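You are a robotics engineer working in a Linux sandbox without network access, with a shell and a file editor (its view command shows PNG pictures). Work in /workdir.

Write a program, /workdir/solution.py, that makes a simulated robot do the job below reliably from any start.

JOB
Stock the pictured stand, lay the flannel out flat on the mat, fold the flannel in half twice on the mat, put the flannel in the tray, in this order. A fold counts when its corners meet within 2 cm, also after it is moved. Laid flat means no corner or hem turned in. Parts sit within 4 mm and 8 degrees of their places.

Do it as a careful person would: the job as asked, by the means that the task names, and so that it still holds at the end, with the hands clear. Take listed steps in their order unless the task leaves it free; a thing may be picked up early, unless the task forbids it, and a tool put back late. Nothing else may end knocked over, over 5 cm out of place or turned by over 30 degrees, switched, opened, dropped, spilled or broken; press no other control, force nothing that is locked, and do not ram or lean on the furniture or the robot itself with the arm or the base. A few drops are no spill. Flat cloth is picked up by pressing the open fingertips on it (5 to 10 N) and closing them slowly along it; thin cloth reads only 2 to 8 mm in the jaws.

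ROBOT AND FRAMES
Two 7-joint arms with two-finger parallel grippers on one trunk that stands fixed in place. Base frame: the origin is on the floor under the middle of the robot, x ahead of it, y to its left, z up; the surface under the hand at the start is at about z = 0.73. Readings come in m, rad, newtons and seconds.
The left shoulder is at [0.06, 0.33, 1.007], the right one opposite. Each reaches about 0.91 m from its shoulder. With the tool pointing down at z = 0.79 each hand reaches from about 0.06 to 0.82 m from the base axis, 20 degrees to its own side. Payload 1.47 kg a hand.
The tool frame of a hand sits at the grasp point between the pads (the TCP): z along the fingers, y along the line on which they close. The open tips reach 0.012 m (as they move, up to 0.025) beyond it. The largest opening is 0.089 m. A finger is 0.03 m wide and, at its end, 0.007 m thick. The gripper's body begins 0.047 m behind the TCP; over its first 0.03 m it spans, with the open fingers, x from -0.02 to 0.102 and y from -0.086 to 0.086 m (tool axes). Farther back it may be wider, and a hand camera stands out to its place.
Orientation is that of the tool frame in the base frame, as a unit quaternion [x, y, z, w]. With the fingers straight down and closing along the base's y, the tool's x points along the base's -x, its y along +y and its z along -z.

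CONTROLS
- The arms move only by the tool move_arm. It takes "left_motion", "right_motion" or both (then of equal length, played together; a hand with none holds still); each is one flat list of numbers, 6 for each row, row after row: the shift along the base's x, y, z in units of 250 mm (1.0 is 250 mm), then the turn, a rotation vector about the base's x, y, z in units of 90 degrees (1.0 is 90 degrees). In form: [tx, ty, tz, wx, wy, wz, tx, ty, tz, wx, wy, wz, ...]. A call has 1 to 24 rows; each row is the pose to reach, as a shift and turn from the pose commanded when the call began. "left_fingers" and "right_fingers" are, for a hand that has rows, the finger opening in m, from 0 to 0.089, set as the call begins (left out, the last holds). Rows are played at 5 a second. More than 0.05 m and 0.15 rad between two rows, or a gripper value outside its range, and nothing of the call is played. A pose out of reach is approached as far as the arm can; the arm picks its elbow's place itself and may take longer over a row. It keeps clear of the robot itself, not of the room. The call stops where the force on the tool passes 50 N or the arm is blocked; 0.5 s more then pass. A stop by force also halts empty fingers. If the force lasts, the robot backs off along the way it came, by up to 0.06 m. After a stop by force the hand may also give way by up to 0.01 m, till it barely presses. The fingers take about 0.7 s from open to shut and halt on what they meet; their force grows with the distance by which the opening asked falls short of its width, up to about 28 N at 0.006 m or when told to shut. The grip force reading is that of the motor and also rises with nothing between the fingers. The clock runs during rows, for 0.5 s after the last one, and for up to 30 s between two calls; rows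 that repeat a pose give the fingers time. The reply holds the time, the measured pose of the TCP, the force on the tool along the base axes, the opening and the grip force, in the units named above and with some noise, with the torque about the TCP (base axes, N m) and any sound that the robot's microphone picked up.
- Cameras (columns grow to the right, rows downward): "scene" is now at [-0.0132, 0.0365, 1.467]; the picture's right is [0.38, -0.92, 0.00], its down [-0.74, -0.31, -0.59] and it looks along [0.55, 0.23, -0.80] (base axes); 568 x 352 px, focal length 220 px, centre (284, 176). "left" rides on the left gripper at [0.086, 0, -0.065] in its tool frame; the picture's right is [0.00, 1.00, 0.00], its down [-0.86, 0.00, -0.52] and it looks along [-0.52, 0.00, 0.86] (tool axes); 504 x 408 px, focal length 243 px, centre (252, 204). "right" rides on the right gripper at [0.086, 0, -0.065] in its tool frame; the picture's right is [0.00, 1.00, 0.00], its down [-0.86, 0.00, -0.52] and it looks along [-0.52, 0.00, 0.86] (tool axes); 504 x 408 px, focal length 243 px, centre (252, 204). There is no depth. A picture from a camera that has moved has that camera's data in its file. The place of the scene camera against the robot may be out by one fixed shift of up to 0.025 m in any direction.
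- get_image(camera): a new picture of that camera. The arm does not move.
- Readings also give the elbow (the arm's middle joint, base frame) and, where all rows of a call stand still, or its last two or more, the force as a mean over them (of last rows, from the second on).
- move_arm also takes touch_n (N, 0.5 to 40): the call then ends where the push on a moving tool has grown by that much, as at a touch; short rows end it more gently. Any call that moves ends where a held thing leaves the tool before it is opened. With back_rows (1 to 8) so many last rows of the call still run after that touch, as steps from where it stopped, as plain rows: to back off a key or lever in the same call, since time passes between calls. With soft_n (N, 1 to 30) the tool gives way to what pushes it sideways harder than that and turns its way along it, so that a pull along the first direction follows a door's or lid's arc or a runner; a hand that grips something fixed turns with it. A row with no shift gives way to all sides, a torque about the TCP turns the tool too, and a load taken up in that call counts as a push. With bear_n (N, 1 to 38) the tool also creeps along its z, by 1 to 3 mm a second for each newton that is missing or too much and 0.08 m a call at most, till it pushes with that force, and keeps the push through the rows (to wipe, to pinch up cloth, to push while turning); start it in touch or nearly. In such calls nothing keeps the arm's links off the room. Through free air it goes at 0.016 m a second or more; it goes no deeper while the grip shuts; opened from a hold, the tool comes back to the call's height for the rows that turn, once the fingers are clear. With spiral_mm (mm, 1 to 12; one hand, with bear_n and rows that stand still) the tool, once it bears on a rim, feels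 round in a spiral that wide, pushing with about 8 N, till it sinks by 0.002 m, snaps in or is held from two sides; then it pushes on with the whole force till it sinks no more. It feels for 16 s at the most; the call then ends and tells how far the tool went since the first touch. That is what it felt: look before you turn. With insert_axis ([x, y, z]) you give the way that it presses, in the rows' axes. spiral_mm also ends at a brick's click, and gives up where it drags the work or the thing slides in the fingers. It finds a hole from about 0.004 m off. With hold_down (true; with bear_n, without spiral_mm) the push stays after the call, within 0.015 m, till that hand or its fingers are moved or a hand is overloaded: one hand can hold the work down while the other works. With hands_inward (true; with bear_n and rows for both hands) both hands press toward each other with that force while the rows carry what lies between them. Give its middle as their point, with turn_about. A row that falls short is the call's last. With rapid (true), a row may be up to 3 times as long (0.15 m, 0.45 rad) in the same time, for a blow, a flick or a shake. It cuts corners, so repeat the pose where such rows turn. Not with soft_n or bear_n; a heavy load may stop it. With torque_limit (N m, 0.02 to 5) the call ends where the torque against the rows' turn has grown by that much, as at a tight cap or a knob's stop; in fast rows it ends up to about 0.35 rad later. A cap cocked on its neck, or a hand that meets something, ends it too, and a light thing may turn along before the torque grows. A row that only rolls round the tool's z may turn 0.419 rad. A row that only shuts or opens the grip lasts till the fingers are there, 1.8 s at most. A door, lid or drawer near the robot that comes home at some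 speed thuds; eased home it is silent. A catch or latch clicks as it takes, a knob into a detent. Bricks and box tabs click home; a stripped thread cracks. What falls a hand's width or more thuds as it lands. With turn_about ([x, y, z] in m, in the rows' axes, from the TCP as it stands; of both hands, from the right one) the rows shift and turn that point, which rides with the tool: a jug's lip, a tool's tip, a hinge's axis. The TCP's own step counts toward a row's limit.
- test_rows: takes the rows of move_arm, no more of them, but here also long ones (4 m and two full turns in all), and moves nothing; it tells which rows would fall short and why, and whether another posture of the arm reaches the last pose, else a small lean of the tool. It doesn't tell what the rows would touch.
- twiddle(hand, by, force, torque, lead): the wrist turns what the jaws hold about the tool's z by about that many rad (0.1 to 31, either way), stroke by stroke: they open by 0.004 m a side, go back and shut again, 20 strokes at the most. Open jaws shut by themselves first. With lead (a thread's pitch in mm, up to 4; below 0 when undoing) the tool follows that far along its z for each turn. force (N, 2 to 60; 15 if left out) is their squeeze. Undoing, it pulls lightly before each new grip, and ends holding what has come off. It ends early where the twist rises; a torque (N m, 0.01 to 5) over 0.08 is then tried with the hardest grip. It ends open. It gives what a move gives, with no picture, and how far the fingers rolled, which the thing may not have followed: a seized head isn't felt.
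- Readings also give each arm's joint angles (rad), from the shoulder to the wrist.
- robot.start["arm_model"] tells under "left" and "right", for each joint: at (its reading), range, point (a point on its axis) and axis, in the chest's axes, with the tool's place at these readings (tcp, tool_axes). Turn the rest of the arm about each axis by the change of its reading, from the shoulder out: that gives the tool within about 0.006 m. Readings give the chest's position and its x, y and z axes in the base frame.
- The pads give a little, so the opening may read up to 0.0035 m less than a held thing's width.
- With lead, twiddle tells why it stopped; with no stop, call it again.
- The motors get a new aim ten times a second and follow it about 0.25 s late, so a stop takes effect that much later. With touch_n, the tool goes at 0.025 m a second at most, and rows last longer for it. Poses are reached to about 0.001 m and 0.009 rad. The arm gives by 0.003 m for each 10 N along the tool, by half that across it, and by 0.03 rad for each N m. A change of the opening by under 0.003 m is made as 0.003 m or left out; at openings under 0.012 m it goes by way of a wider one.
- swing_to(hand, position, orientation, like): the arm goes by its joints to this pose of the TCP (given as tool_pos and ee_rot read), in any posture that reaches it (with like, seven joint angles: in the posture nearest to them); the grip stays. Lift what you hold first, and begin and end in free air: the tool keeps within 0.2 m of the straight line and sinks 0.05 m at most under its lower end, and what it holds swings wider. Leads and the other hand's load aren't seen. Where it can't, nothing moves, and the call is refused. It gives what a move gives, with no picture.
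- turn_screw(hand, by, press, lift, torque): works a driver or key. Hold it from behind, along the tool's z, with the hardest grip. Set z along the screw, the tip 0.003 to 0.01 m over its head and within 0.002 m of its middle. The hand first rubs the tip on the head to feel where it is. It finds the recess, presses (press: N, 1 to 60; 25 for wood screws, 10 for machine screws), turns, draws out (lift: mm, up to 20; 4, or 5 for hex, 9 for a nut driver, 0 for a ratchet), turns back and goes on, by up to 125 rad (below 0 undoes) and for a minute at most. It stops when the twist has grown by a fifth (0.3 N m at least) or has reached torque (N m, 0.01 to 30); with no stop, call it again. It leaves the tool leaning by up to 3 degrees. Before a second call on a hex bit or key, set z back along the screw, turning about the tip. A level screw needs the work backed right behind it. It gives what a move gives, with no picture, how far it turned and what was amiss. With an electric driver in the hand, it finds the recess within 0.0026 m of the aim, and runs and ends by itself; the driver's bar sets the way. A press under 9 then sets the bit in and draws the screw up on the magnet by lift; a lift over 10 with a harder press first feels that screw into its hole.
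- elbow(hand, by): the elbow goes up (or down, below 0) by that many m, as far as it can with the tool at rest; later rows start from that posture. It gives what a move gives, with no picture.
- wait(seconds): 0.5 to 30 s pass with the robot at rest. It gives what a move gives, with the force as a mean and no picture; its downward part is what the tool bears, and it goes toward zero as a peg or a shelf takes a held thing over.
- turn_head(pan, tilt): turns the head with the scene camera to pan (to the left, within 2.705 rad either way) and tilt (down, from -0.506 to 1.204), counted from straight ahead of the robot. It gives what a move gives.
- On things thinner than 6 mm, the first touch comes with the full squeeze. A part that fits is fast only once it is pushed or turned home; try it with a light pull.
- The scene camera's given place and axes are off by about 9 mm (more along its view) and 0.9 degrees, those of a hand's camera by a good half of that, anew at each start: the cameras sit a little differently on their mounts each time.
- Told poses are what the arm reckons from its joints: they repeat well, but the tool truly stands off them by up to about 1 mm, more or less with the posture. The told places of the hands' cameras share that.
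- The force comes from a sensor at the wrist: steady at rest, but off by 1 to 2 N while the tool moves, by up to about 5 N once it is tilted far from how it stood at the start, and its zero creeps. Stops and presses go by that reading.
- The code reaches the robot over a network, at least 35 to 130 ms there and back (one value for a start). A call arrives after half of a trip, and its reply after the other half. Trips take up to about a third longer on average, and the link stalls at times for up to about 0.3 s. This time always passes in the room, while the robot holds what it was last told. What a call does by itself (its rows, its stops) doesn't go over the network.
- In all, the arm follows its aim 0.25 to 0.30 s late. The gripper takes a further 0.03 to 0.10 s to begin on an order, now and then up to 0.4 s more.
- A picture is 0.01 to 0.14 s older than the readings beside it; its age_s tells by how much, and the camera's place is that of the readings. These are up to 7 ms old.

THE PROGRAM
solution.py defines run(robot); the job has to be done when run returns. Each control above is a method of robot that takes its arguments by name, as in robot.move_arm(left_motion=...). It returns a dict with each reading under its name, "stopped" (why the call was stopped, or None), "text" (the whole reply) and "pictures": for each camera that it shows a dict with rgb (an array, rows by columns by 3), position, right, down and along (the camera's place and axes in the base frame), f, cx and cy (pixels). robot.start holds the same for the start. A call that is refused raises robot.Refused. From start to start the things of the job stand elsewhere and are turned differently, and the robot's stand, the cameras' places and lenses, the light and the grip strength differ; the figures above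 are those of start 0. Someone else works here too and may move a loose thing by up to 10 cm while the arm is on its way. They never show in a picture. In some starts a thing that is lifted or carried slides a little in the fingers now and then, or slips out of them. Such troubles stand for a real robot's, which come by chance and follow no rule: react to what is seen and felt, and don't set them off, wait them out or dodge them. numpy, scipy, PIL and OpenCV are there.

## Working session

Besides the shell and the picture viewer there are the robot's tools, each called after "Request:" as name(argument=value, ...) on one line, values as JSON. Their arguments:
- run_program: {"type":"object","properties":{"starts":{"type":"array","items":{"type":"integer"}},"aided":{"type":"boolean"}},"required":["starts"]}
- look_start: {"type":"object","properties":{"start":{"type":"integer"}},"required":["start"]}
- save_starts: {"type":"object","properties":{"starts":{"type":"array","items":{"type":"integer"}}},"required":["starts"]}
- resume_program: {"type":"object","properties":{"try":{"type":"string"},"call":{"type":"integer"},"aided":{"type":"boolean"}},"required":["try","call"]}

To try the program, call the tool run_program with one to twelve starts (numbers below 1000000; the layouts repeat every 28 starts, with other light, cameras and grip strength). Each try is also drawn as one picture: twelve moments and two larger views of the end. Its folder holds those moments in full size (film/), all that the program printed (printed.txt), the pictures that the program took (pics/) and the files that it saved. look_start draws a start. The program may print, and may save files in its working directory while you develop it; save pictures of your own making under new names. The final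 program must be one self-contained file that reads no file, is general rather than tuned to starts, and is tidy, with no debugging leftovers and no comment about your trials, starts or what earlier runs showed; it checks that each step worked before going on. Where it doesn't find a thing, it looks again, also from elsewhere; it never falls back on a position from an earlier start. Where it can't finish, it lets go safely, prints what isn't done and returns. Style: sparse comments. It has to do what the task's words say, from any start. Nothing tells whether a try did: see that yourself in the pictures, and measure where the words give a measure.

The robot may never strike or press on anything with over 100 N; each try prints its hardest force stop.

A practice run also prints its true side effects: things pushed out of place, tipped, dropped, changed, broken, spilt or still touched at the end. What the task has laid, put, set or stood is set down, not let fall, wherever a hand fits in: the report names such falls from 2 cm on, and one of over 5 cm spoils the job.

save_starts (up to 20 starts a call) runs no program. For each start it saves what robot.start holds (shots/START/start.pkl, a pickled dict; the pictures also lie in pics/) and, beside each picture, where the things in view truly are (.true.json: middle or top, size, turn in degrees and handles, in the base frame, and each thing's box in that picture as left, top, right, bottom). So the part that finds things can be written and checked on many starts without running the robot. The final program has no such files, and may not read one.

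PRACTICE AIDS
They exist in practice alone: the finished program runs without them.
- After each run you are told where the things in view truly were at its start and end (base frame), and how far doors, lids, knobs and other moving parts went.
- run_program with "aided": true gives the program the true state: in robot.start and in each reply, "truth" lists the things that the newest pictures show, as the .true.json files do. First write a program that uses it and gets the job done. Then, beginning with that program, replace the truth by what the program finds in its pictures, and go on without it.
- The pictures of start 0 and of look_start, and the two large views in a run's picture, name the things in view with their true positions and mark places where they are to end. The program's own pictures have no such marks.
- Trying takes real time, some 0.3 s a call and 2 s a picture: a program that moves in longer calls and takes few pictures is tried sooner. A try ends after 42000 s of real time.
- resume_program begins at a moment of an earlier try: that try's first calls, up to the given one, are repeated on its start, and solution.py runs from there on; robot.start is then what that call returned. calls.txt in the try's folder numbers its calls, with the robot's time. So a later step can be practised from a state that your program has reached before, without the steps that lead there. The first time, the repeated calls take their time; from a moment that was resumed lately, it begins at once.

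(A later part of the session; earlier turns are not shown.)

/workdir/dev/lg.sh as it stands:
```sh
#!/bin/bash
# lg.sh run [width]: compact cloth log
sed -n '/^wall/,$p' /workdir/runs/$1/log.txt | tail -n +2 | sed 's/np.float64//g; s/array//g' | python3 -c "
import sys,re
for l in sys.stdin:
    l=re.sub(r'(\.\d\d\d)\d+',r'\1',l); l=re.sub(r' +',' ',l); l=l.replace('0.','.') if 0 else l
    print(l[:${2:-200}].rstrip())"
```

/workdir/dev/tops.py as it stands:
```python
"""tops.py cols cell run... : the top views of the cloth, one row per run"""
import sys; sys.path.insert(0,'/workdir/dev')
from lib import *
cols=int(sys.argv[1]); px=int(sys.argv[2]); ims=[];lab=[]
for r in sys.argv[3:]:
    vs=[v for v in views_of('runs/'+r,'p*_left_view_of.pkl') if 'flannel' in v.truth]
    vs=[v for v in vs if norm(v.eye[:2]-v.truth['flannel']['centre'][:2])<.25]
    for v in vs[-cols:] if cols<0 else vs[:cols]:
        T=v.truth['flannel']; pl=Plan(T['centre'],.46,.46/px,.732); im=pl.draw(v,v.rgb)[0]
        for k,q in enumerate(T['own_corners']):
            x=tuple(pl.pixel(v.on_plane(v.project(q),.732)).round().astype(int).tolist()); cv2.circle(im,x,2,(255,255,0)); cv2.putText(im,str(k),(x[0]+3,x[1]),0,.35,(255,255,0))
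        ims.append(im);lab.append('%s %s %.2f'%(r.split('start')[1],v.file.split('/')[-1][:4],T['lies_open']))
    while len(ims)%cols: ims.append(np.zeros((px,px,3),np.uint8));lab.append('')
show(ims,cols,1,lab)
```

Request:
run_program(starts=[0,1,2,3,60,6,7,10,14,23,22,20], aided=true)

```text
start 0: the program ran to its end; ended at 461 s after 284 calls; force stops 0; side effects: none; picture: runs/019_start0/film.png
truly, at the start (base frame, m): polishing stand middle [0.632, 0.645, 0.751], turned -30.0 degrees; wax tin middle [0.445, 0.584, 0.756], turned -62.0 degrees; buffing block middle [0.362, 0.487, 0.756], turned -48.0 degrees; rouge bar middle [0.512, 0.53, 0.767], turned 122.0 degrees; wax tin lid middle [0.322, 0.665, 0.745], turned 9.0 degrees; flannel middle [0.484, 0.218, 0.748], its own corners [[0.351, 0.205, 0.731], [0.416, 0.176, 0.731], [0.568, 0.163, 0.731], [0.491, 0.354, 0.731]], 30% lying open; mat top [0.5, 0.245, 0.73], turned -90.0 degrees; cloth tray top [0.451, -0.131, 0.734], turned -93.0 degrees; tray middle [0.451, -0.131, 0.741], turned -93.0 degrees; polishing board middle [0.478, 0.598, 0.735], turned -92.0 degrees
truly, at the end (base frame, m): polishing stand middle [0.632, 0.645, 0.751], turned -30.0 degrees; wax tin middle [0.445, 0.584, 0.756], turned -62.0 degrees; buffing block middle [0.362, 0.487, 0.756], turned -48.0 degrees; rouge bar middle [0.512, 0.53, 0.767], turned 122.0 degrees; wax tin lid middle [0.322, 0.665, 0.745], turned 9.0 degrees; flannel middle [0.447, -0.123, 0.74], its own corners [[0.536, -0.049, 0.738], [0.513, -0.074, 0.735], [0.507, -0.037, 0.737], [0.523, -0.036, 0.74]], 27% lying open; mat top [0.5, 0.245, 0.73], turned -90.0 degrees; cloth tray top [0.451, -0.131, 0.734], turned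 -93.0 degrees; tray middle [0.451, -0.131, 0.741], turned -93.0 degrees; polishing board middle [0.478, 0.598, 0.735], turned -92.0 degrees

start 1: the program ran to its end; ended at 394 s after 225 calls; force stops 0; side effects: none; picture: runs/019_start1/film.png
truly, at the start (base frame, m): polishing stand middle [0.599, 0.567, 0.751], turned 71.0 degrees; wax tin middle [0.383, 0.609, 0.756], turned 141.0 degrees; buffing block middle [0.365, 0.518, 0.759], turned -33.0 degrees; rouge bar middle [0.282, 0.482, 0.767], turned 13.0 degrees; wax tin lid middle [0.297, 0.602, 0.745], turned -105.0 degrees; flannel middle [0.48, 0.206, 0.754], its own corners [[0.367, 0.249, 0.739], [0.41, 0.187, 0.731], [0.529, 0.117, 0.736], [0.544, 0.308, 0.732]], 19% lying open; mat top [0.45, 0.195, 0.73], turned -90.0 degrees; cloth tray top [0.414, -0.075, 0.734], turned -67.0 degrees; tray middle [0.414, -0.075, 0.741], turned -67.0 degrees; polishing board middle [0.428, 0.519, 0.735], turned -95.0 degrees
truly, at the end (base frame, m): polishing stand middle [0.599, 0.567, 0.751], turned 71.0 degrees; rouge bar middle [0.282, 0.482, 0.767], turned 13.0 degrees; wax tin lid middle [0.297, 0.602, 0.745], turned -105.0 degrees; flannel middle [0.444, 0.21, 0.731], its own corners [[0.28, 0.375, 0.731], [0.608, 0.369, 0.731], [0.609, 0.041, 0.731], [0.28, 0.049, 0.731]], 98% lying open; mat top [0.45, 0.195, 0.73], turned -90.0 degrees; cloth tray top [0.414, -0.113, 0.734], turned -90.0 degrees; polishing board middle [0.428, 0.519, 0.735], turned -95.0 degrees; tray middle [0.414, -0.113, 0.741], turned -90.0 degrees

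start 2: the program ran to its end; ended at 319 s after 177 calls; force stops 0; side effects: none; picture: runs/019_start2/film.png
truly, at the start (base frame, m): polishing stand middle [0.593, 0.573, 0.751], turned -136.0 degrees; wax tin middle [0.395, 0.549, 0.756], turned -3.0 degrees; buffing block middle [0.39, 0.421, 0.756], turned -62.0 degrees; rouge bar middle [0.267, 0.687, 0.741], turned 5.0 degrees; wax tin lid middle [0.273, 0.496, 0.745], turned 4.0 degrees; flannel middle [0.453, 0.226, 0.751], its own corners [[0.32, 0.219, 0.733], [0.379, 0.179, 0.731], [0.519, 0.161, 0.731], [0.471, 0.356, 0.731]], 28% lying open; mat top [0.45, 0.195, 0.73], turned -90.0 degrees; cloth tray top [0.437, -0.099, 0.734], turned -80.0 degrees; tray middle [0.437, -0.099, 0.741], turned -80.0 degrees
truly, at the end (base frame, m): polishing stand middle [0.593, 0.573, 0.751], turned -136.0 degrees; wax tin middle [0.395, 0.549, 0.756], turned -3.0 degrees; buffing block middle [0.39, 0.421, 0.756], turned -62.0 degrees; rouge bar middle [0.267, 0.687, 0.741], turned 5.0 degrees; wax tin lid middle [0.273, 0.496, 0.745], turned 4.0 degrees; flannel middle [0.413, 0.296, 0.732], its own corners [[0.582, 0.369, 0.743], [0.247, 0.376, 0.746], [0.247, 0.383, 0.733], [0.582, 0.365, 0.731]], 51% lying open; mat top [0.45, 0.195, 0.73], turned -90.0 degrees; cloth tray top [0.437, -0.139, 0.734], turned -88.0 degrees; tray middle [0.437, -0.139, 0.741], turned -88.0 degrees; polishing board middle [0.428, 0.541, 0.735], turned -89.0 degrees; leaflet middle [0.765, 0.24, 0.863], turned -92.0 degrees

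start 3: the program ran to its end; ended at 446 s after 272 calls; force stops 0; side effects: none; picture: runs/019_start3/film.png
truly, at the start (base frame, m): polishing stand middle [0.586, 0.549, 0.751], turned 43.0 degrees; wax tin middle [0.429, 0.472, 0.756], turned -113.0 degrees; buffing block middle [0.282, 0.49, 0.759], turned 106.0 degrees; rouge bar middle [0.247, 0.432, 0.757], turned 57.0 degrees; wax tin lid middle [0.31, 0.637, 0.745], turned 153.0 degrees; flannel middle [0.465, 0.219, 0.754], its own corners [[0.339, 0.211, 0.735], [0.4, 0.179, 0.731], [0.556, 0.175, 0.731], [0.456, 0.347, 0.731]], 21% lying open; mat top [0.45, 0.195, 0.73], turned -90.0 degrees; cloth tray top [0.372, -0.139, 0.734], turned -96.0 degrees; leaflet middle [0.692, 0.118, 0.863], turned -97.0 degrees; tray middle [0.372, -0.139, 0.741], turned -96.0 degrees
truly, at the end (base frame, m): polishing stand middle [0.586, 0.549, 0.751], turned 43.0 degrees; wax tin middle [0.429, 0.472, 0.756], turned -113.0 degrees; buffing block middle [0.282, 0.49, 0.759], turned 106.0 degrees; rouge bar middle [0.226, 0.447, 0.757], turned 30.0 degrees; wax tin lid middle [0.31, 0.637, 0.745], turned 153.0 degrees; flannel middle [0.409, 0.234, 0.732], its own corners [[0.232, 0.083, 0.731], [0.266, 0.409, 0.735], [0.595, 0.373, 0.742], [0.562, 0.071, 0.731]], 96% lying open; mat top [0.45, 0.195, 0.73], turned -90.0 degrees; cloth tray top [0.372, -0.145, 0.734], turned -90.0 degrees; leaflet middle [0.699, 0.118, 0.863], turned -96.0 degrees; polishing board middle [0.442, 0.546, 0.735], turned -87.0 degrees; tray middle [0.372, -0.145, 0.741], turned -90.0 degrees

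start 60: the program ran to its end; ended at 518 s after 310 calls; force stops 0; side effects: none; picture: runs/019_start60/film.png
truly, at the start (base frame, m): polishing stand middle [0.652, 0.615, 0.75], turned -10.0 degrees; wax tin middle [0.503, 0.517, 0.756], turned 178.0 degrees; buffing block middle [0.394, 0.469, 0.754], turned 103.0 degrees; rouge bar middle [0.299, 0.497, 0.757], turned 88.0 degrees; wax tin lid middle [0.302, 0.628, 0.743], turned -114.0 degrees; flannel middle [0.486, 0.227, 0.749], its own corners [[0.355, 0.25, 0.731], [0.403, 0.199, 0.731], [0.561, 0.151, 0.731], [0.536, 0.344, 0.732]], 27% lying open; mat top [0.5, 0.245, 0.73], turned -90.0 degrees; cloth tray top [0.496, -0.038, 0.734], turned -96.0 degrees; tray middle [0.496, -0.038, 0.741], turned -96.0 degrees
truly, at the end (base frame, m): polishing stand middle [0.653, 0.615, 0.75], turned -10.0 degrees; wax tin middle [0.503, 0.518, 0.756], turned 178.0 degrees; buffing block middle [0.36, 0.469, 0.747], turned -93.0 degrees; rouge bar middle [0.299, 0.497, 0.757], turned 88.0 degrees; wax tin lid middle [0.302, 0.63, 0.743], turned -114.0 degrees; flannel middle [0.492, -0.075, 0.741], its own corners [[0.569, 0.018, 0.751], [0.523, -0.004, 0.756], [0.565, -0.01, 0.739], [0.56, 0.003, 0.735]], 26% lying open; mat top [0.5, 0.245, 0.73], turned -90.0 degrees; cloth tray top [0.497, -0.075, 0.734], turned -90.0 degrees; tray middle [0.497, -0.075, 0.741], turned -90.0 degrees; polishing board middle [0.476, 0.596, 0.735], turned -89.0 degrees

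start 6: the program ran to its end; ended at 423 s after 265 calls; force stops 0; side effects: none; picture: runs/019_start6/film.png
truly, at the start (base frame, m): polishing stand middle [0.565, 0.591, 0.751], turned 142.0 degrees; wax tin middle [0.28, 0.513, 0.756], turned 150.0 degrees; buffing block middle [0.259, 0.671, 0.753], turned 108.0 degrees; rouge bar middle [0.494, 0.421, 0.757], turned 19.0 degrees; wax tin lid middle [0.391, 0.469, 0.745], turned 96.0 degrees; flannel middle [0.454, 0.212, 0.752], its own corners [[0.323, 0.209, 0.735], [0.383, 0.177, 0.731], [0.542, 0.162, 0.731], [0.477, 0.338, 0.732]], 20% lying open; mat top [0.45, 0.195, 0.73], turned -90.0 degrees; cloth tray top [0.416, -0.117, 0.734], turned -98.0 degrees; tray middle [0.416, -0.117, 0.741], turned -98.0 degrees; polishing board middle [0.431, 0.544, 0.735], turned -91.0 degrees
truly, at the end (base frame, m): polishing stand middle [0.565, 0.591, 0.751], turned 142.0 degrees; wax tin middle [0.28, 0.513, 0.756], turned 150.0 degrees; buffing block middle [0.259, 0.671, 0.753], turned 108.0 degrees; rouge bar middle [0.494, 0.421, 0.757], turned 19.0 degrees; wax tin lid middle [0.391, 0.469, 0.745], turned 96.0 degrees; flannel middle [0.418, -0.135, 0.739], its own corners [[0.522, -0.077, 0.736], [0.472, -0.059, 0.755], [0.494, -0.057, 0.736], [0.484, -0.05, 0.735]], 28% lying open; mat top [0.45, 0.195, 0.73], turned -90.0 degrees; cloth tray top [0.418, -0.145, 0.734], turned -92.0 degrees; tray middle [0.418, -0.145, 0.741], turned -92.0 degrees; polishing board middle [0.431, 0.544, 0.735], turned -91.0 degrees

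start 7: the program ran to its end; ended at 347 s after 203 calls; force stops 0; side effects: none; picture: runs/019_start7/film.png
truly, at the start (base frame, m): polishing stand middle [0.51, 0.739, 0.751], turned 68.0 degrees; wax tin middle [0.3, 0.522, 0.753], turned -128.0 degrees; buffing block middle [0.368, 0.649, 0.759], turned 68.0 degrees; rouge bar middle [0.317, 0.787, 0.741], turned -180.0 degrees; wax tin lid middle [0.258, 0.658, 0.745], turned -88.0 degrees; flannel middle [0.499, 0.251, 0.748], its own corners [[0.364, 0.293, 0.731], [0.414, 0.239, 0.731], [0.568, 0.157, 0.731], [0.56, 0.377, 0.731]], 32% lying open; mat top [0.45, 0.295, 0.73], turned -90.0 degrees; cloth tray top [0.398, -0.06, 0.734], turned -72.0 degrees; polishing board middle [0.425, 0.64, 0.735], turned -90.0 degrees; tray middle [0.398, -0.06, 0.741], turned -72.0 degrees
truly, at the end (base frame, m): polishing stand middle [0.51, 0.739, 0.751], turned 68.0 degrees; wax tin middle [0.3, 0.522, 0.753], turned -128.0 degrees; buffing block middle [0.368, 0.649, 0.759], turned 68.0 degrees; rouge bar middle [0.317, 0.787, 0.741], turned -180.0 degrees; wax tin lid middle [0.258, 0.658, 0.745], turned -88.0 degrees; flannel middle [0.416, 0.219, 0.733], its own corners [[0.581, 0.295, 0.744], [0.253, 0.291, 0.747], [0.249, 0.291, 0.731], [0.584, 0.29, 0.734]], 49% lying open; mat top [0.45, 0.295, 0.73], turned -90.0 degrees; cloth tray top [0.395, -0.06, 0.734], turned -82.0 degrees; tray middle [0.395, -0.06, 0.741], turned -82.0 degrees; leaflet middle [0.782, 0.401, 0.863], turned -94.0 degrees

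start 10: the program ran to its end; ended at 492 s after 289 calls; force stops 0; side effects: none; picture: runs/019_start10/film.png
truly, at the start (base frame, m): polishing stand middle [0.65, 0.664, 0.751], turned -51.0 degrees; wax tin middle [0.44, 0.584, 0.756], turned 99.0 degrees; buffing block middle [0.335, 0.614, 0.759], turned 164.0 degrees; rouge bar middle [0.5, 0.61, 0.767], turned 114.0 degrees; wax tin lid middle [0.339, 0.526, 0.741], turned 52.0 degrees; flannel middle [0.563, 0.304, 0.749], its own corners [[0.439, 0.368, 0.746], [0.483, 0.309, 0.731], [0.604, 0.194, 0.731], [0.647, 0.417, 0.731]], 30% lying open; mat top [0.5, 0.295, 0.73], turned -90.0 degrees; cloth tray top [0.469, -0.051, 0.734], turned -75.0 degrees; tray middle [0.469, -0.051, 0.741], turned -75.0 degrees; polishing board middle [0.487, 0.654, 0.735], turned -85.0 degrees
truly, at the end (base frame, m): polishing stand middle [0.65, 0.664, 0.751], turned -51.0 degrees; wax tin middle [0.44, 0.584, 0.756], turned 99.0 degrees; buffing block middle [0.335, 0.614, 0.759], turned 164.0 degrees; rouge bar middle [0.5, 0.61, 0.767], turned 114.0 degrees; wax tin lid middle [0.339, 0.527, 0.741], turned 53.0 degrees; flannel middle [0.467, -0.043, 0.738], its own corners [[0.551, 0.029, 0.741], [0.543, 0.04, 0.744], [0.544, 0.045, 0.735], [0.525, 0.036, 0.749]], 27% lying open; mat top [0.5, 0.295, 0.73], turned -90.0 degrees; cloth tray top [0.47, -0.051, 0.734], turned -87.0 degrees; tray middle [0.47, -0.051, 0.741], turned -87.0 degrees; polishing board middle [0.487, 0.654, 0.735], turned -85.0 degrees; leaflet middle [0.817, 0.173, 0.863], turned -101.0 degrees

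start 14: the program ran to its end; ended at 273 s after 166 calls; force stops 0; side effects: none; picture: runs/019_start14/film.png
truly, at the start (base frame, m): polishing stand middle [0.581, 0.645, 0.75], turned 93.0 degrees; wax tin middle [0.422, 0.709, 0.753], turned 68.0 degrees; buffing block middle [0.413, 0.578, 0.759], turned 36.0 degrees; rouge bar middle [0.373, 0.502, 0.767], turned -65.0 degrees; wax tin lid middle [0.326, 0.588, 0.745], turned -116.0 degrees; flannel middle [0.475, 0.293, 0.751], its own corners [[0.346, 0.301, 0.735], [0.396, 0.266, 0.731], [0.542, 0.213, 0.731], [0.522, 0.406, 0.732]], 25% lying open; mat top [0.45, 0.245, 0.73], turned -90.0 degrees; cloth tray top [0.383, 0.001, 0.734], turned -97.0 degrees; tray middle [0.383, 0.001, 0.741], turned -97.0 degrees; polishing board middle [0.406, 0.593, 0.735], turned -93.0 degrees; leaflet middle [0.727, 0.257, 0.863], turned -90.0 degrees
truly, at the end (base frame, m): wax tin middle [0.422, 0.709, 0.753], turned 68.0 degrees; buffing block middle [0.413, 0.578, 0.759], turned 36.0 degrees; rouge bar middle [0.373, 0.502, 0.767], turned -65.0 degrees; wax tin lid middle [0.326, 0.588, 0.745], turned -116.0 degrees; flannel middle [0.402, 0.214, 0.732], its own corners [[0.24, 0.295, 0.747], [0.236, 0.296, 0.733], [0.57, 0.289, 0.735], [0.563, 0.282, 0.748]], 52% lying open; mat top [0.45, 0.245, 0.73], turned -90.0 degrees; cloth tray top [0.383, -0.038, 0.734], turned -91.0 degrees; tray middle [0.383, -0.038, 0.741], turned -91.0 degrees; leaflet middle [0.727, 0.257, 0.863], turned -90.0 degrees

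start 23: the program ran to its end; ended at 421 s after 265 calls; force stops 0; side effects: none; picture: runs/019_start23/film.png
truly, at the start (base frame, m): polishing stand middle [0.568, 0.613, 0.751], turned -121.0 degrees; wax tin middle [0.423, 0.594, 0.756], turned -88.0 degrees; rouge bar middle [0.511, 0.459, 0.767], turned -78.0 degrees; wax tin lid middle [0.414, 0.446, 0.745], turned 60.0 degrees; flannel middle [0.475, 0.246, 0.749], its own corners [[0.331, 0.265, 0.745], [0.385, 0.204, 0.731], [0.553, 0.174, 0.731], [0.542, 0.38, 0.731]], 28% lying open; mat top [0.45, 0.195, 0.73], turned -90.0 degrees; cloth tray top [0.397, -0.074, 0.734], turned -59.0 degrees; polishing board middle [0.43, 0.544, 0.735], turned -88.0 degrees; tray middle [0.397, -0.074, 0.741], turned -59.0 degrees
truly, at the end (base frame, m): polishing stand middle [0.568, 0.613, 0.751], turned -121.0 degrees; buffing block middle [0.254, 0.454, 0.756], turned -148.0 degrees; rouge bar middle [0.511, 0.459, 0.767], turned -78.0 degrees; wax tin lid middle [0.414, 0.446, 0.745], turned 60.0 degrees; flannel middle [0.422, 0.243, 0.732], its own corners [[0.277, 0.057, 0.739], [0.543, 0.097, 0.731], [0.536, 0.426, 0.731], [0.271, 0.389, 0.731]], 92% lying open; mat top [0.45, 0.195, 0.73], turned -90.0 degrees; tray middle [0.398, -0.113, 0.741], turned -81.0 degrees; polishing board middle [0.43, 0.544, 0.735], turned -88.0 degrees

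start 22: the program ran to its end; ended at 492 s after 278 calls; force stops 4, the hardest at 67 N; side effects: none; picture: runs/019_start22/film.png
truly, at the start (base frame, m): polishing stand middle [0.606, 0.518, 0.751], turned -134.0 degrees; wax tin middle [0.446, 0.54, 0.754], turned -86.0 degrees; buffing block middle [0.292, 0.39, 0.755], turned -77.0 degrees; rouge bar middle [0.435, 0.456, 0.767], turned -171.0 degrees; wax tin lid middle [0.317, 0.488, 0.745], turned 132.0 degrees; flannel middle [0.44, 0.084, 0.749], its own corners [[0.307, 0.129, 0.734], [0.361, 0.061, 0.733], [0.498, 0.001, 0.731], [0.481, 0.194, 0.731]], 27% lying open; mat top [0.45, 0.145, 0.73], turned -90.0 degrees; cloth tray top [0.42, -0.125, 0.734], turned -101.0 degrees; leaflet middle [0.73, 0.031, 0.863], turned -97.0 degrees; tray middle [0.42, -0.125, 0.741], turned -101.0 degrees; polishing board middle [0.468, 0.429, 0.735], turned -81.0 degrees
truly, at the end (base frame, m): polishing stand middle [0.606, 0.518, 0.751], turned -134.0 degrees; wax tin middle [0.446, 0.541, 0.754], turned -86.0 degrees; buffing block middle [0.227, 0.402, 0.749], turned -92.0 degrees; rouge bar middle [0.435, 0.456, 0.767], turned -171.0 degrees; wax tin lid middle [0.317, 0.488, 0.745], turned 132.0 degrees; flannel middle [0.323, 0.244, 0.74], its own corners [[0.49, 0.166, 0.732], [0.279, 0.072, 0.734], [0.42, 0.328, 0.746], [0.311, 0.417, 0.753]], 50% lying open; cloth tray top [0.421, -0.121, 0.734], turned -90.0 degrees; polishing board middle [0.469, 0.429, 0.735], turned -81.0 degrees; tray middle [0.421, -0.121, 0.741], turned -90.0 degrees

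start 20: the program ran to its end; ended at 72 s after 133 calls; force stops 0; side effects: none; picture: runs/019_start20/film.png
truly, at the start (base frame, m): polishing stand middle [0.584, 0.56, 0.751], turned -155.0 degrees; wax tin middle [0.371, 0.535, 0.756], turned -71.0 degrees; buffing block middle [0.244, 0.544, 0.755], turned -102.0 degrees; rouge bar middle [0.439, 0.496, 0.767], turned -153.0 degrees; wax tin lid middle [0.321, 0.637, 0.745], turned -55.0 degrees; flannel middle [0.498, 0.24, 0.753], its own corners [[0.38, 0.257, 0.75], [0.433, 0.208, 0.731], [0.575, 0.163, 0.731], [0.505, 0.356, 0.733]], 19% lying open; mat top [0.45, 0.195, 0.73], turned -90.0 degrees; cloth tray top [0.433, -0.137, 0.734], turned -88.0 degrees; tray middle [0.433, -0.137, 0.741], turned -88.0 degrees; polishing board middle [0.426, 0.554, 0.735], turned -92.0 degrees
truly, at the end (base frame, m): polishing stand middle [0.584, 0.56, 0.751], turned -155.0 degrees; wax tin middle [0.371, 0.535, 0.756], turned -71.0 degrees; buffing block middle [0.244, 0.544, 0.755], turned -102.0 degrees; rouge bar middle [0.439, 0.496, 0.767], turned -153.0 degrees; wax tin lid middle [0.321, 0.637, 0.745], turned -55.0 degrees; flannel middle [0.498, 0.24, 0.753], its own corners [[0.38, 0.257, 0.75], [0.433, 0.208, 0.731], [0.575, 0.163, 0.731], [0.505, 0.356, 0.733]], 19% lying open; mat top [0.45, 0.195, 0.73], turned -90.0 degrees; polishing board middle [0.426, 0.554, 0.735], turned -92.0 degrees; leaflet middle [0.8, 0.308, 0.863], turned -90.0 degrees
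```

```bash
cd /workdir; for r in 0 1 2; do echo "== $r"; dev/lg.sh 019_start$r 190 | grep -v "^  *press"; done
```

```text
== 0
tray 0.541 [[-2.2 1. -0. ] t0.0/0 y0.5]
outline 0.301 uneven 236.9 [0.247 0.183] open 0.3 top 0.802 own 351,205,1 416,176,1 568,163,1 491,354,1
spot [-0.015 -0.025] 0.0
choose 3.54 [('right', ([0.349, 0.204]), (-2.32), np.True_, 'c0[1, 1, 1]'), ('left', ([0.489, 0.355]), (-1.89), np.True_, 'c3[2, -1, 1]')]
near right [4.583 3.741] c0[-3, -3, 1]
pinch right 0.002
near left [4.410 5.020] c3[0, -2, 2]
pinch left 0.002
stretched 0.198 0.248 [-0.3 -2. -0.3] [ 0. 1.9 -0.6] 0.002 0.002
hang open 0.1 top 1.09 own 703,79,344 718,96,89 696,354,35 702,354,339 [([0.702, 0.344, 1.068]), ([0.703, 0.099 , 1.076])] [0.002, 0.002]
laid open 0.66 top 0.762 own 347,79,8 589,121,21 650,372,1 347,353,10 [([0.347, 0.343, 0.738]), ([0.348, 0.099, 0.738])] [0.002, 0.002]
outline 0.713 uneven 96.0 [0.278 0.368] open 0.71 top 0.762 own 316,84,1 588,121,21 650,372,1 316,349,1
spot [-0.015 -0.025] 0.0
choose 1.83 [('left', ([0.592, 0.113]), (-2.93), np.True_, 'c1[-4, 7, 21]'), ('right', ([0.298, 0.090]), (-3.58), np.True_, 'c0[17, -7, 1]')]
near left [-22.343 -1.591] c1[18, 9, 21]
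pinch left 0.002
near right [-0.058 0.068] c0[17, -7, 1]
pinch right 0.002
stretched 0.233 0.308 [-0.2 -2.2 -0.4] [-0.1 1.8 -0.7] 0.002 0.002
hang open 0.13 top 1.1 own 704,63,342 698,371,365 690,378,58 686,50,98 [([0.702, 0.374, 1.068]), ([0.703, 0.068, 1.075])] [0.002, 0.002]
laid open 0.81 top 0.771 own 349,64,5 348,370,36 633,375,1 592,43,10 [([0.347, 0.372, 0.738]), ([0.348, 0.070, 0.737])] [0.002, 0.002]
outline 0.892 uneven 47.9 [0.341 0.329] open 0.87 top 0.751 own 357,68,1 302,381,4 633,374,1 592,43,10
spot [-0.015 -0.025] 0.0
choose 0.83 [('left', ([0.632, 0.375]), (-1.68), np.True_, 'c2[1, -1, 1]'), ('right', ([0.594, 0.037]), (-4.85), np.True_, 'c3[-3, 6, 10]')]
near left [ 0.151 -0.564] c2[1, -1, 1]
pinch left 0.002
near right [ 1.715 13.138] c3[-2, -5, 10]
pinch right 0.002
stretched 0.301 0.310 [-0.4 -2. -0.5] [-0.3 1.9 -1.2] 0.002 0.002
hang open 0.08 top 1.089 own 692,42,46 699,367,36 703,386,340 703,50,347 [([0.702, 0.374, 1.068]), ([0.703, 0.067, 1.074])] [0.002, 0.002]
laid open 0.91 top 0.756 own 618,50,1 646,375,12 348,387,9 349,51,12 [([0.347, 0.374, 0.738]), ([0.348, 0.068, 0.738])] [0.002, 0.002]
outline 0.997 uneven 12.5 [0.341 0.339] open 0.98 top 0.748 own 618,50,1 646,375,12 314,386,7 318,50,11
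fold plan 0.3 0.15 [(([0.635, 0.050]), (-3.13), (0.0)), (([0.313, 0.045]), (0.02), (0.0))]
near right [14.981 4.344] c3[-10, 1, 11]
pinch right 0.002
near left [-4.009 -2.829] c0[-17, 1, 1]
pinch left 0.002
targets {'left': ([-0.008, 0.004]), 'right': ([0.006, 0.004])} ['c1[7, -10, 14]', 'c2[-2, -3, 8]']
over open 0.49 top 0.755 own 611,204,10 635,219,20 312,242,5 311,210,10 [([0.614 , 0.206, 0.739]), ([0.334, 0.211 , 0.738])] [0.002, 0.002]
outline 0.501 uneven 187.2 [0.171 0.348 ] open 0.49 top 0.753 own 625,235,23 643,223,11 312,242,1 311,239,14
fold plan 0.039 0 [(([0.302 , 0.242]), (-1.57), (0.0)), (([0.302, 0.071]), (-4.71), (0.0))]
near right [ 3.676 10.157] c3[4, 158, 14]
pinch right 0.006
near left [ 6.122 -2.550] c2[0, -2, 2]
pinch left 0.002
targets {'right': ([-0.005 , 0.012])} ['c1[-6, 139, 11]']
over open 0.25 top 0.761 own 629,239,21 641,225,11 519,193,5 609,247,15 [([0.609, 0.238, 0.741]), ([0.609, 0.103, 0.743])] [0.002, 0.006]
outline 0.263 uneven 247.1 [0.175 0.173] open 0.26 top 0.749 own 640,242,3 641,228,9 624,251,4 638,252,10
tray 0.548 [[-1.9 0.9 -0. ] t0.0/0 y0.6]
stow plan 0.009 -0.041
near right [5.938 1.024] c1[151, 160, 9]
pinch right 0.005
near left [ 6.495 -9.428] c2[146, 17, 4]
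pinch left 0.004
tray from above 0.546 [[ 2.1 0.8 -0. ] t0.0/0 y0.2] open 0.08 top 0.954 own 548,-58,48 533,-70,43 549,-49,81 550,-44,67
in open 0.23 top 0.776 own 543,-53,10 521,-78,5 515,-43,8 531,-40,9 [([ 0.403, -0.057, 0.747]), ([ 0.396, -0.198, 0.746])] [0.004, 0.005]
outline 0.273 uneven 243.6 [0.181 0.179] open 0.27 top 0.774 own 536,-49,8 513,-74,5 507,-37,7 523,-36,10
DONE 461.0
== 1
tray 0.533 [[1.4 2.2 0. ] t0.0/0 y-0.1]
tray again 0.817 [ 0.000 0.000 -0. ] goal [ 0. -0.042 0. ] -0.399
tray grip 0.002 [ 0.2 -0.83 0.21]
tray slid 0.002 [0.17 0.89 0.1 ] [ 0.000 0.000 -0.000]
tray 0.534 [[3.3 1.7 0. ] t0.0/0 y-0.1]
outline 0.195 uneven 275.3 [0.175 0.191] open 0.19 top 0.803 own 367,249,9 410,187,1 529,117,6 544,308,2
spot [-0.005 0.02 ] 0.0
choose 2.31 [('right', ([0.374, 0.247]), (-3.0), np.False_, 'c0[-7, 2, 9]'), ('left', ([0.555, 0.311]), (-2.85), np.True_, 'c3[-12, -4, 2]')]
near right [-10.321 2.162] c0[3, -1, 9]
pinch right 0.002
near left None c3[-39, 6, 1]
near left None c3[-39, 6, 1]
outline 0.208 uneven 265.3 [0.193 0.17 ] open 0.21 top 0.802 own 362,276,1 407,182,1 534,129,7 517,318,1
spot [-0.005 0.02 ] 0.0
choose 2.67 [('left', ([0.526, 0.322]), (-1.39), np.True_, 'c3[-10, -5, 1]'), ('right', ([0.530, 0.129 ]), (-4.65), np.True_, 'c2[3, 0, 7]')]
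near left None c3[-10, -5, 1]
pinch left 0.003
near right None c2[12, 13, 24]
near right None c2[12, 13, 24]
outline 0.222 uneven 260.5 [0.194 0.195] open 0.22 top 0.798 own 362,276,1 407,182,1 545,141,26 534,331,1
spot [-0.005 0.02 ] 0.0
choose 2.69 [('right', ([0.546, 0.134]), (-4.36), np.True_, 'c2[-2, 7, 26]'), ('left', ([0.551, 0.322]), (-1.51), np.True_, 'c3[-17, 9, 1]')]
near right [-10.066 25.027] c2[9, -19, 26]
pinch right 0.004
near left None c3[-10, 5, 1]
pinch left 0.009
stretched 0.148 0.263 [ 0.3 -3.2 -0.2] [ 0.2 2.8 -0.4] 0.009 0.004
hang open 0.15 top 1.105 own 686,191,83 681,9,207 648,65,370 668,365,331 [([0.664, 0.345, 1.064]), ([0.663, 0.085, 1.074])] [0.009, 0.004]
laid open 0.56 top 0.777 own 565,229,1 448,31,33 308,65,39 317,361,3 [([0.307, 0.344, 0.737]), ([0.308, 0.086 , 0.738])] [0.009, 0.004]
outline 0.704 uneven 99.1 [0.281 0.331] open 0.7 top 0.767 own 575,228,1 439,38,25 229,72,2 275,366,1
spot [-0.005 0.02 ] 0.0
choose 1.32 [('left', ([0.276, 0.365]), (-2.03), np.True_, 'c3[-1, 1, 1]'), ('right', ([0.231, 0.076 ]), (-4.53), np.True_, 'c2[-2, -4, 2]')]
near left [-0.210 0.438] c3[-1, 0, 1]
pinch left 0.002
near right [2.946 0.344] c2[-5, -5, 1]
pinch right 0.003
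stretched 0.252 0.296 [ 0.2 -2.6 -0.4] [ 0.4 2.5 -0.4] 0.002 0.003
hang open 0.14 top 1.096 own 678,293,42 731,102,163 656,39,349 662,374,338 [([0.662, 0.361, 1.065]), ([0.663, 0.068, 1.073])] [0.002, 0.003]
laid open 0.76 top 0.759 own 604,302,1 476,6,8 305,41,19 308,374,11 [([0.308, 0.361, 0.738]), ([0.308, 0.069, 0.737])] [0.002, 0.003]
outline 0.839 uneven 83.0 [0.329 0.333] open 0.83 top 0.759 own 588,292,1 449,6,6 221,28,7 259,357,1
spot [-0.005 0.02 ] 0.0
choose 1.74 [('left', ([0.588, 0.291]), (-3.4), np.True_, 'c0[-1, 0, 1]'), ('right', ([0.260, 0.356]), (-3.25), np.True_, 'c3[-2, 1, 1]')]
near left [ 0.35 -0.372] c0[-1, 1, 1]
pinch left 0.002
near right [2.27 0.532] c3[-1, 3, 1]
pinch right 0.002
stretched 0.302 0.315 [ 0.2 -3.2 -0.6] [ 0.2 2.8 -0.3] 0.002 0.002
hang open 0.09 top 1.091 own 663,378,337 665,356,36 679,34,44 663,52,343 [([0.663, 0.371, 1.065]), ([0.663, 0.058, 1.072])] [0.002, 0.002]
laid open 0.93 top 0.757 own 307,376,9 608,369,1 609,41,1 308,53,9 [([0.307, 0.369, 0.738]), ([0.308 , 0.059, 0.738])] [0.002, 0.002]
Traceback (most recent call last):
 File "solution.py", line 2022, in run
 Folder(bench).run()
 ~~~~~~~~~~~~~~~~~^^
 File "solution.py", line 1916, in run
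 outline = self.spread()
 File "solution.py", line 1811, in spread
 raise Trouble("the flannel could not be laid flat")
<run_path>.Trouble: the flannel could not be laid flat

== 2
tray 0.561 [[ 0. -1. -0.] t0.0/0 y0.0]
tray again 0.735 [ 0.002 0.000 -0. ] goal [ 0. -0.042 0. ] -0.150
tray grip 0.002 [-0.09 -0.45 -0.03]
tray slid 0.002 [0.03 1.04 0. ] [0.000 0.000 0. ]
tray 0.620 [[-0.9 -0.9 -0. ] t0.0/0 y-0.6]
leaflet 0.727 [[-1.7 -9.8 -0.5] t0.0/0 y-0.4] [0.751 0.229 0.862] -0.059
pushes [(([0.632, 0.366, 0.785 ]), -0.459, ([ 0.199, -0.012 ])), (([0.614, 0.107, 0.784 ]), -0.060, ([ 0.349, -0.021 ]))]
pushed False [ 0.7 0.2 -0.6] [ 0.6 -0.2 0.8]
leaflet now [[-13.7 -10.8 -0.5] t0.0/0 y-1.4]
outline 0.288 uneven 246.2 [0.246 0.190] open 0.28 top 0.804 own 320,219,3 379,179,1 519,161,1 471,356,1
spot [-0.03 0.02] 0.0
choose 3.00 [('right', ([0.321, 0.216]), (-2.59), np.False_, 'c0[-2, 2, 3]'), ('left', ([0.469 , 0.356]), (-1.94), np.True_, 'c3[2, 0, 1]')]
near right [-8.269 -8.544] c0[6, 11, 3]
pinch right 0.002
near left [1.790 1.723] c3[0, -2, 1]
pinch left 0.003
stretched 0.202 0.317 [ 0.4 -2.6 -0.6] [-0.1 3. -0.3] 0.003 0.002
hang open 0.08 top 1.096 own 636,52,346 651,56,64 650,373,31 637,380,337 [([0.637, 0.370, 1.065]), ([0.637, 0.057, 1.072])] [0.003, 0.002]
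laid open 0.86 top 0.762 own 282,52,12 556,54,6 587,386,1 281,380,9 [([0.282, 0.371 , 0.737]), ([0.282, 0.057, 0.737])] [0.003, 0.002]
outline 0.988 uneven 13.6 [0.337 0.341] open 0.96 top 0.745 own 231,61,1 558,62,6 573,394,1 269,378,1
spot [-0.03 0.02] 0.0
choose 0.48 [('left', ([0.573, 0.394]), (-1.57), np.True_, 'c2[0, -1, 1]'), ('right', ([0.561, 0.058]), (-4.74), np.True_, 'c1[-4, 4, 6]')]
near left [-0.477 0.070] c2[0, -1, 1]
pinch left 0.003
near right [-2.910 3.139] c1[0, 3, 6]
pinch right 0.002
stretched 0.304 0.318 [ 0.2 -1.6 -0.2] [-0.1 1.5 -0.3] 0.003 0.002
hang open 0.08 top 1.087 own 621,38,40 636,47,344 637,382,336 645,365,37 [([0.636, 0.371, 1.065]), ([0.637, 0.057, 1.071])] [0.003, 0.002]
laid open 0.92 top 0.755 own 585,40,1 282,48,11 283,381,8 579,372,12 [([0.282, 0.370, 0.737]), ([0.282, 0.057, 0.737])] [0.003, 0.002]
outline 1.028 uneven -2.7 [0.343 0.343] open 0.98 top 0.744 own 585,40,1 252,46,10 253,380,14 579,372,12
fold plan 1.647 0 [(([0.587, 0.036]), (-3.15), (0.325)), (([0.247 , 0.039]), (-0.01), (0.0))]
near right [7.820 3.308] c1[-3, 3, 10]
pinch right 0.003
near left [-2. 0.590] c0[-1, 2, 1]
pinch left 0.002
targets {'left': ([-0.008, -0.007]), 'right': ([ 0.010, -0.007])} ['c3[1, -3, 12]', 'c2[-5, 0, 13]']
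over open 0.51 top 0.758 own 581,337,10 247,346,13 249,382,10 579,365,10 [([0.558, 0.338, 0.739]), ([0.264, 0.346, 0.741])] [0.002, 0.003]
outline 0.514 uneven 171.5 [0.171 0.346] open 0.51 top 0.747 own 582,369,13 247,376,16 247,383,3 582,365,1
fold plan inf 0 None
outline 0.498 uneven 170.7 [0.168 0.344] open 0.51 top 0.747 own 582,369,13 247,376,16 247,383,3 582,365,1
Traceback (most recent call last):
 File "solution.py", line 2022, in run
 Folder(bench).run()
 ~~~~~~~~~~~~~~~~~^^
 File "solution.py", line 1927, in run
 raise Trouble("second fold")
<run_path>.Trouble: second fold
```

```bash
cd /workdir; dev/lg.sh 019_start20 200; python3 dev/tops.py 8 190 019_start0 019_start1 019_start2 019_start3 019_start60 019_start6 019_start7 019_start10 019_start14 019_start23 019_start22
```

```text
left 0.2 [[1, 1, 1, 1, 1], [1, 1, 1, 1, 1], [0, 1, 1, 1, 1], [0, 0, 1, 1, 1]]
left 0.27 [[1, 1, 1, 1, 1], [1, 1, 1, 1, 1], [0, 0, 1, 1, 1], [0, 0, 0, 1, 1]]
left 0.33 [[1, 1, 1, 1, 1], [0, 1, 1, 1, 1], [0, 0, 0, 1, 1], [0, 0, 0, 0, 1]]
left 0.39 [[1, 1, 1, 1, 1], [1, 1, 1, 1, 1], [0, 0, 1, 1, 1], [0, 0, 0, 1, 1]]
left 0.45 [[1, 1, 1, 1, 1], [1, 1, 1, 1, 1], [1, 1, 1, 1, 1], [0, 1, 1, 1, 1]]
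cross 0.2 0.0 True [0. 0.] [-0.000 -0.000 -0.000] [0.214, 0.353, 1.260] [0.141, -0.177, 1.248] [-0.22 -0.18 0.31]
cross 0.27 0.0 True [0. 0.] [-0.000 -0.000 0.000] [0.2, 0.366, 1.267] [0.154, -0.128, 1.205] [-0.42 -0.28 -0.02]
cross 0.31 0.319 True [0. 0.] [ 0.000 -0.000 -0.000] [0.195, 0.372, 1.268] [0.157, -0.098, 1.165] [-0.18 -0.16 0.19]
cross 0.35 0.649 True [0. 0.1] [-0.000 -0.000 0.000] [0.191, 0.386, 1.268] [0.158, -0.085, 1.144] [-0.26 -0.21 0.2 ]
cross 0.39 1.03 True [0.1 0.2] [ 0.000 0.000 -0.000] [0.192, 0.350, 1.272] [0.147, -0.075, 1.134] [-0.39 -0.53 0.57]
cross 0.42 1.319 True [0.1 0.3] [0.000 0.000 0.000] [0.196, 0.353, 1.270] [0.148, -0.071, 1.124] [-0.52 -0.29 0.36]
```

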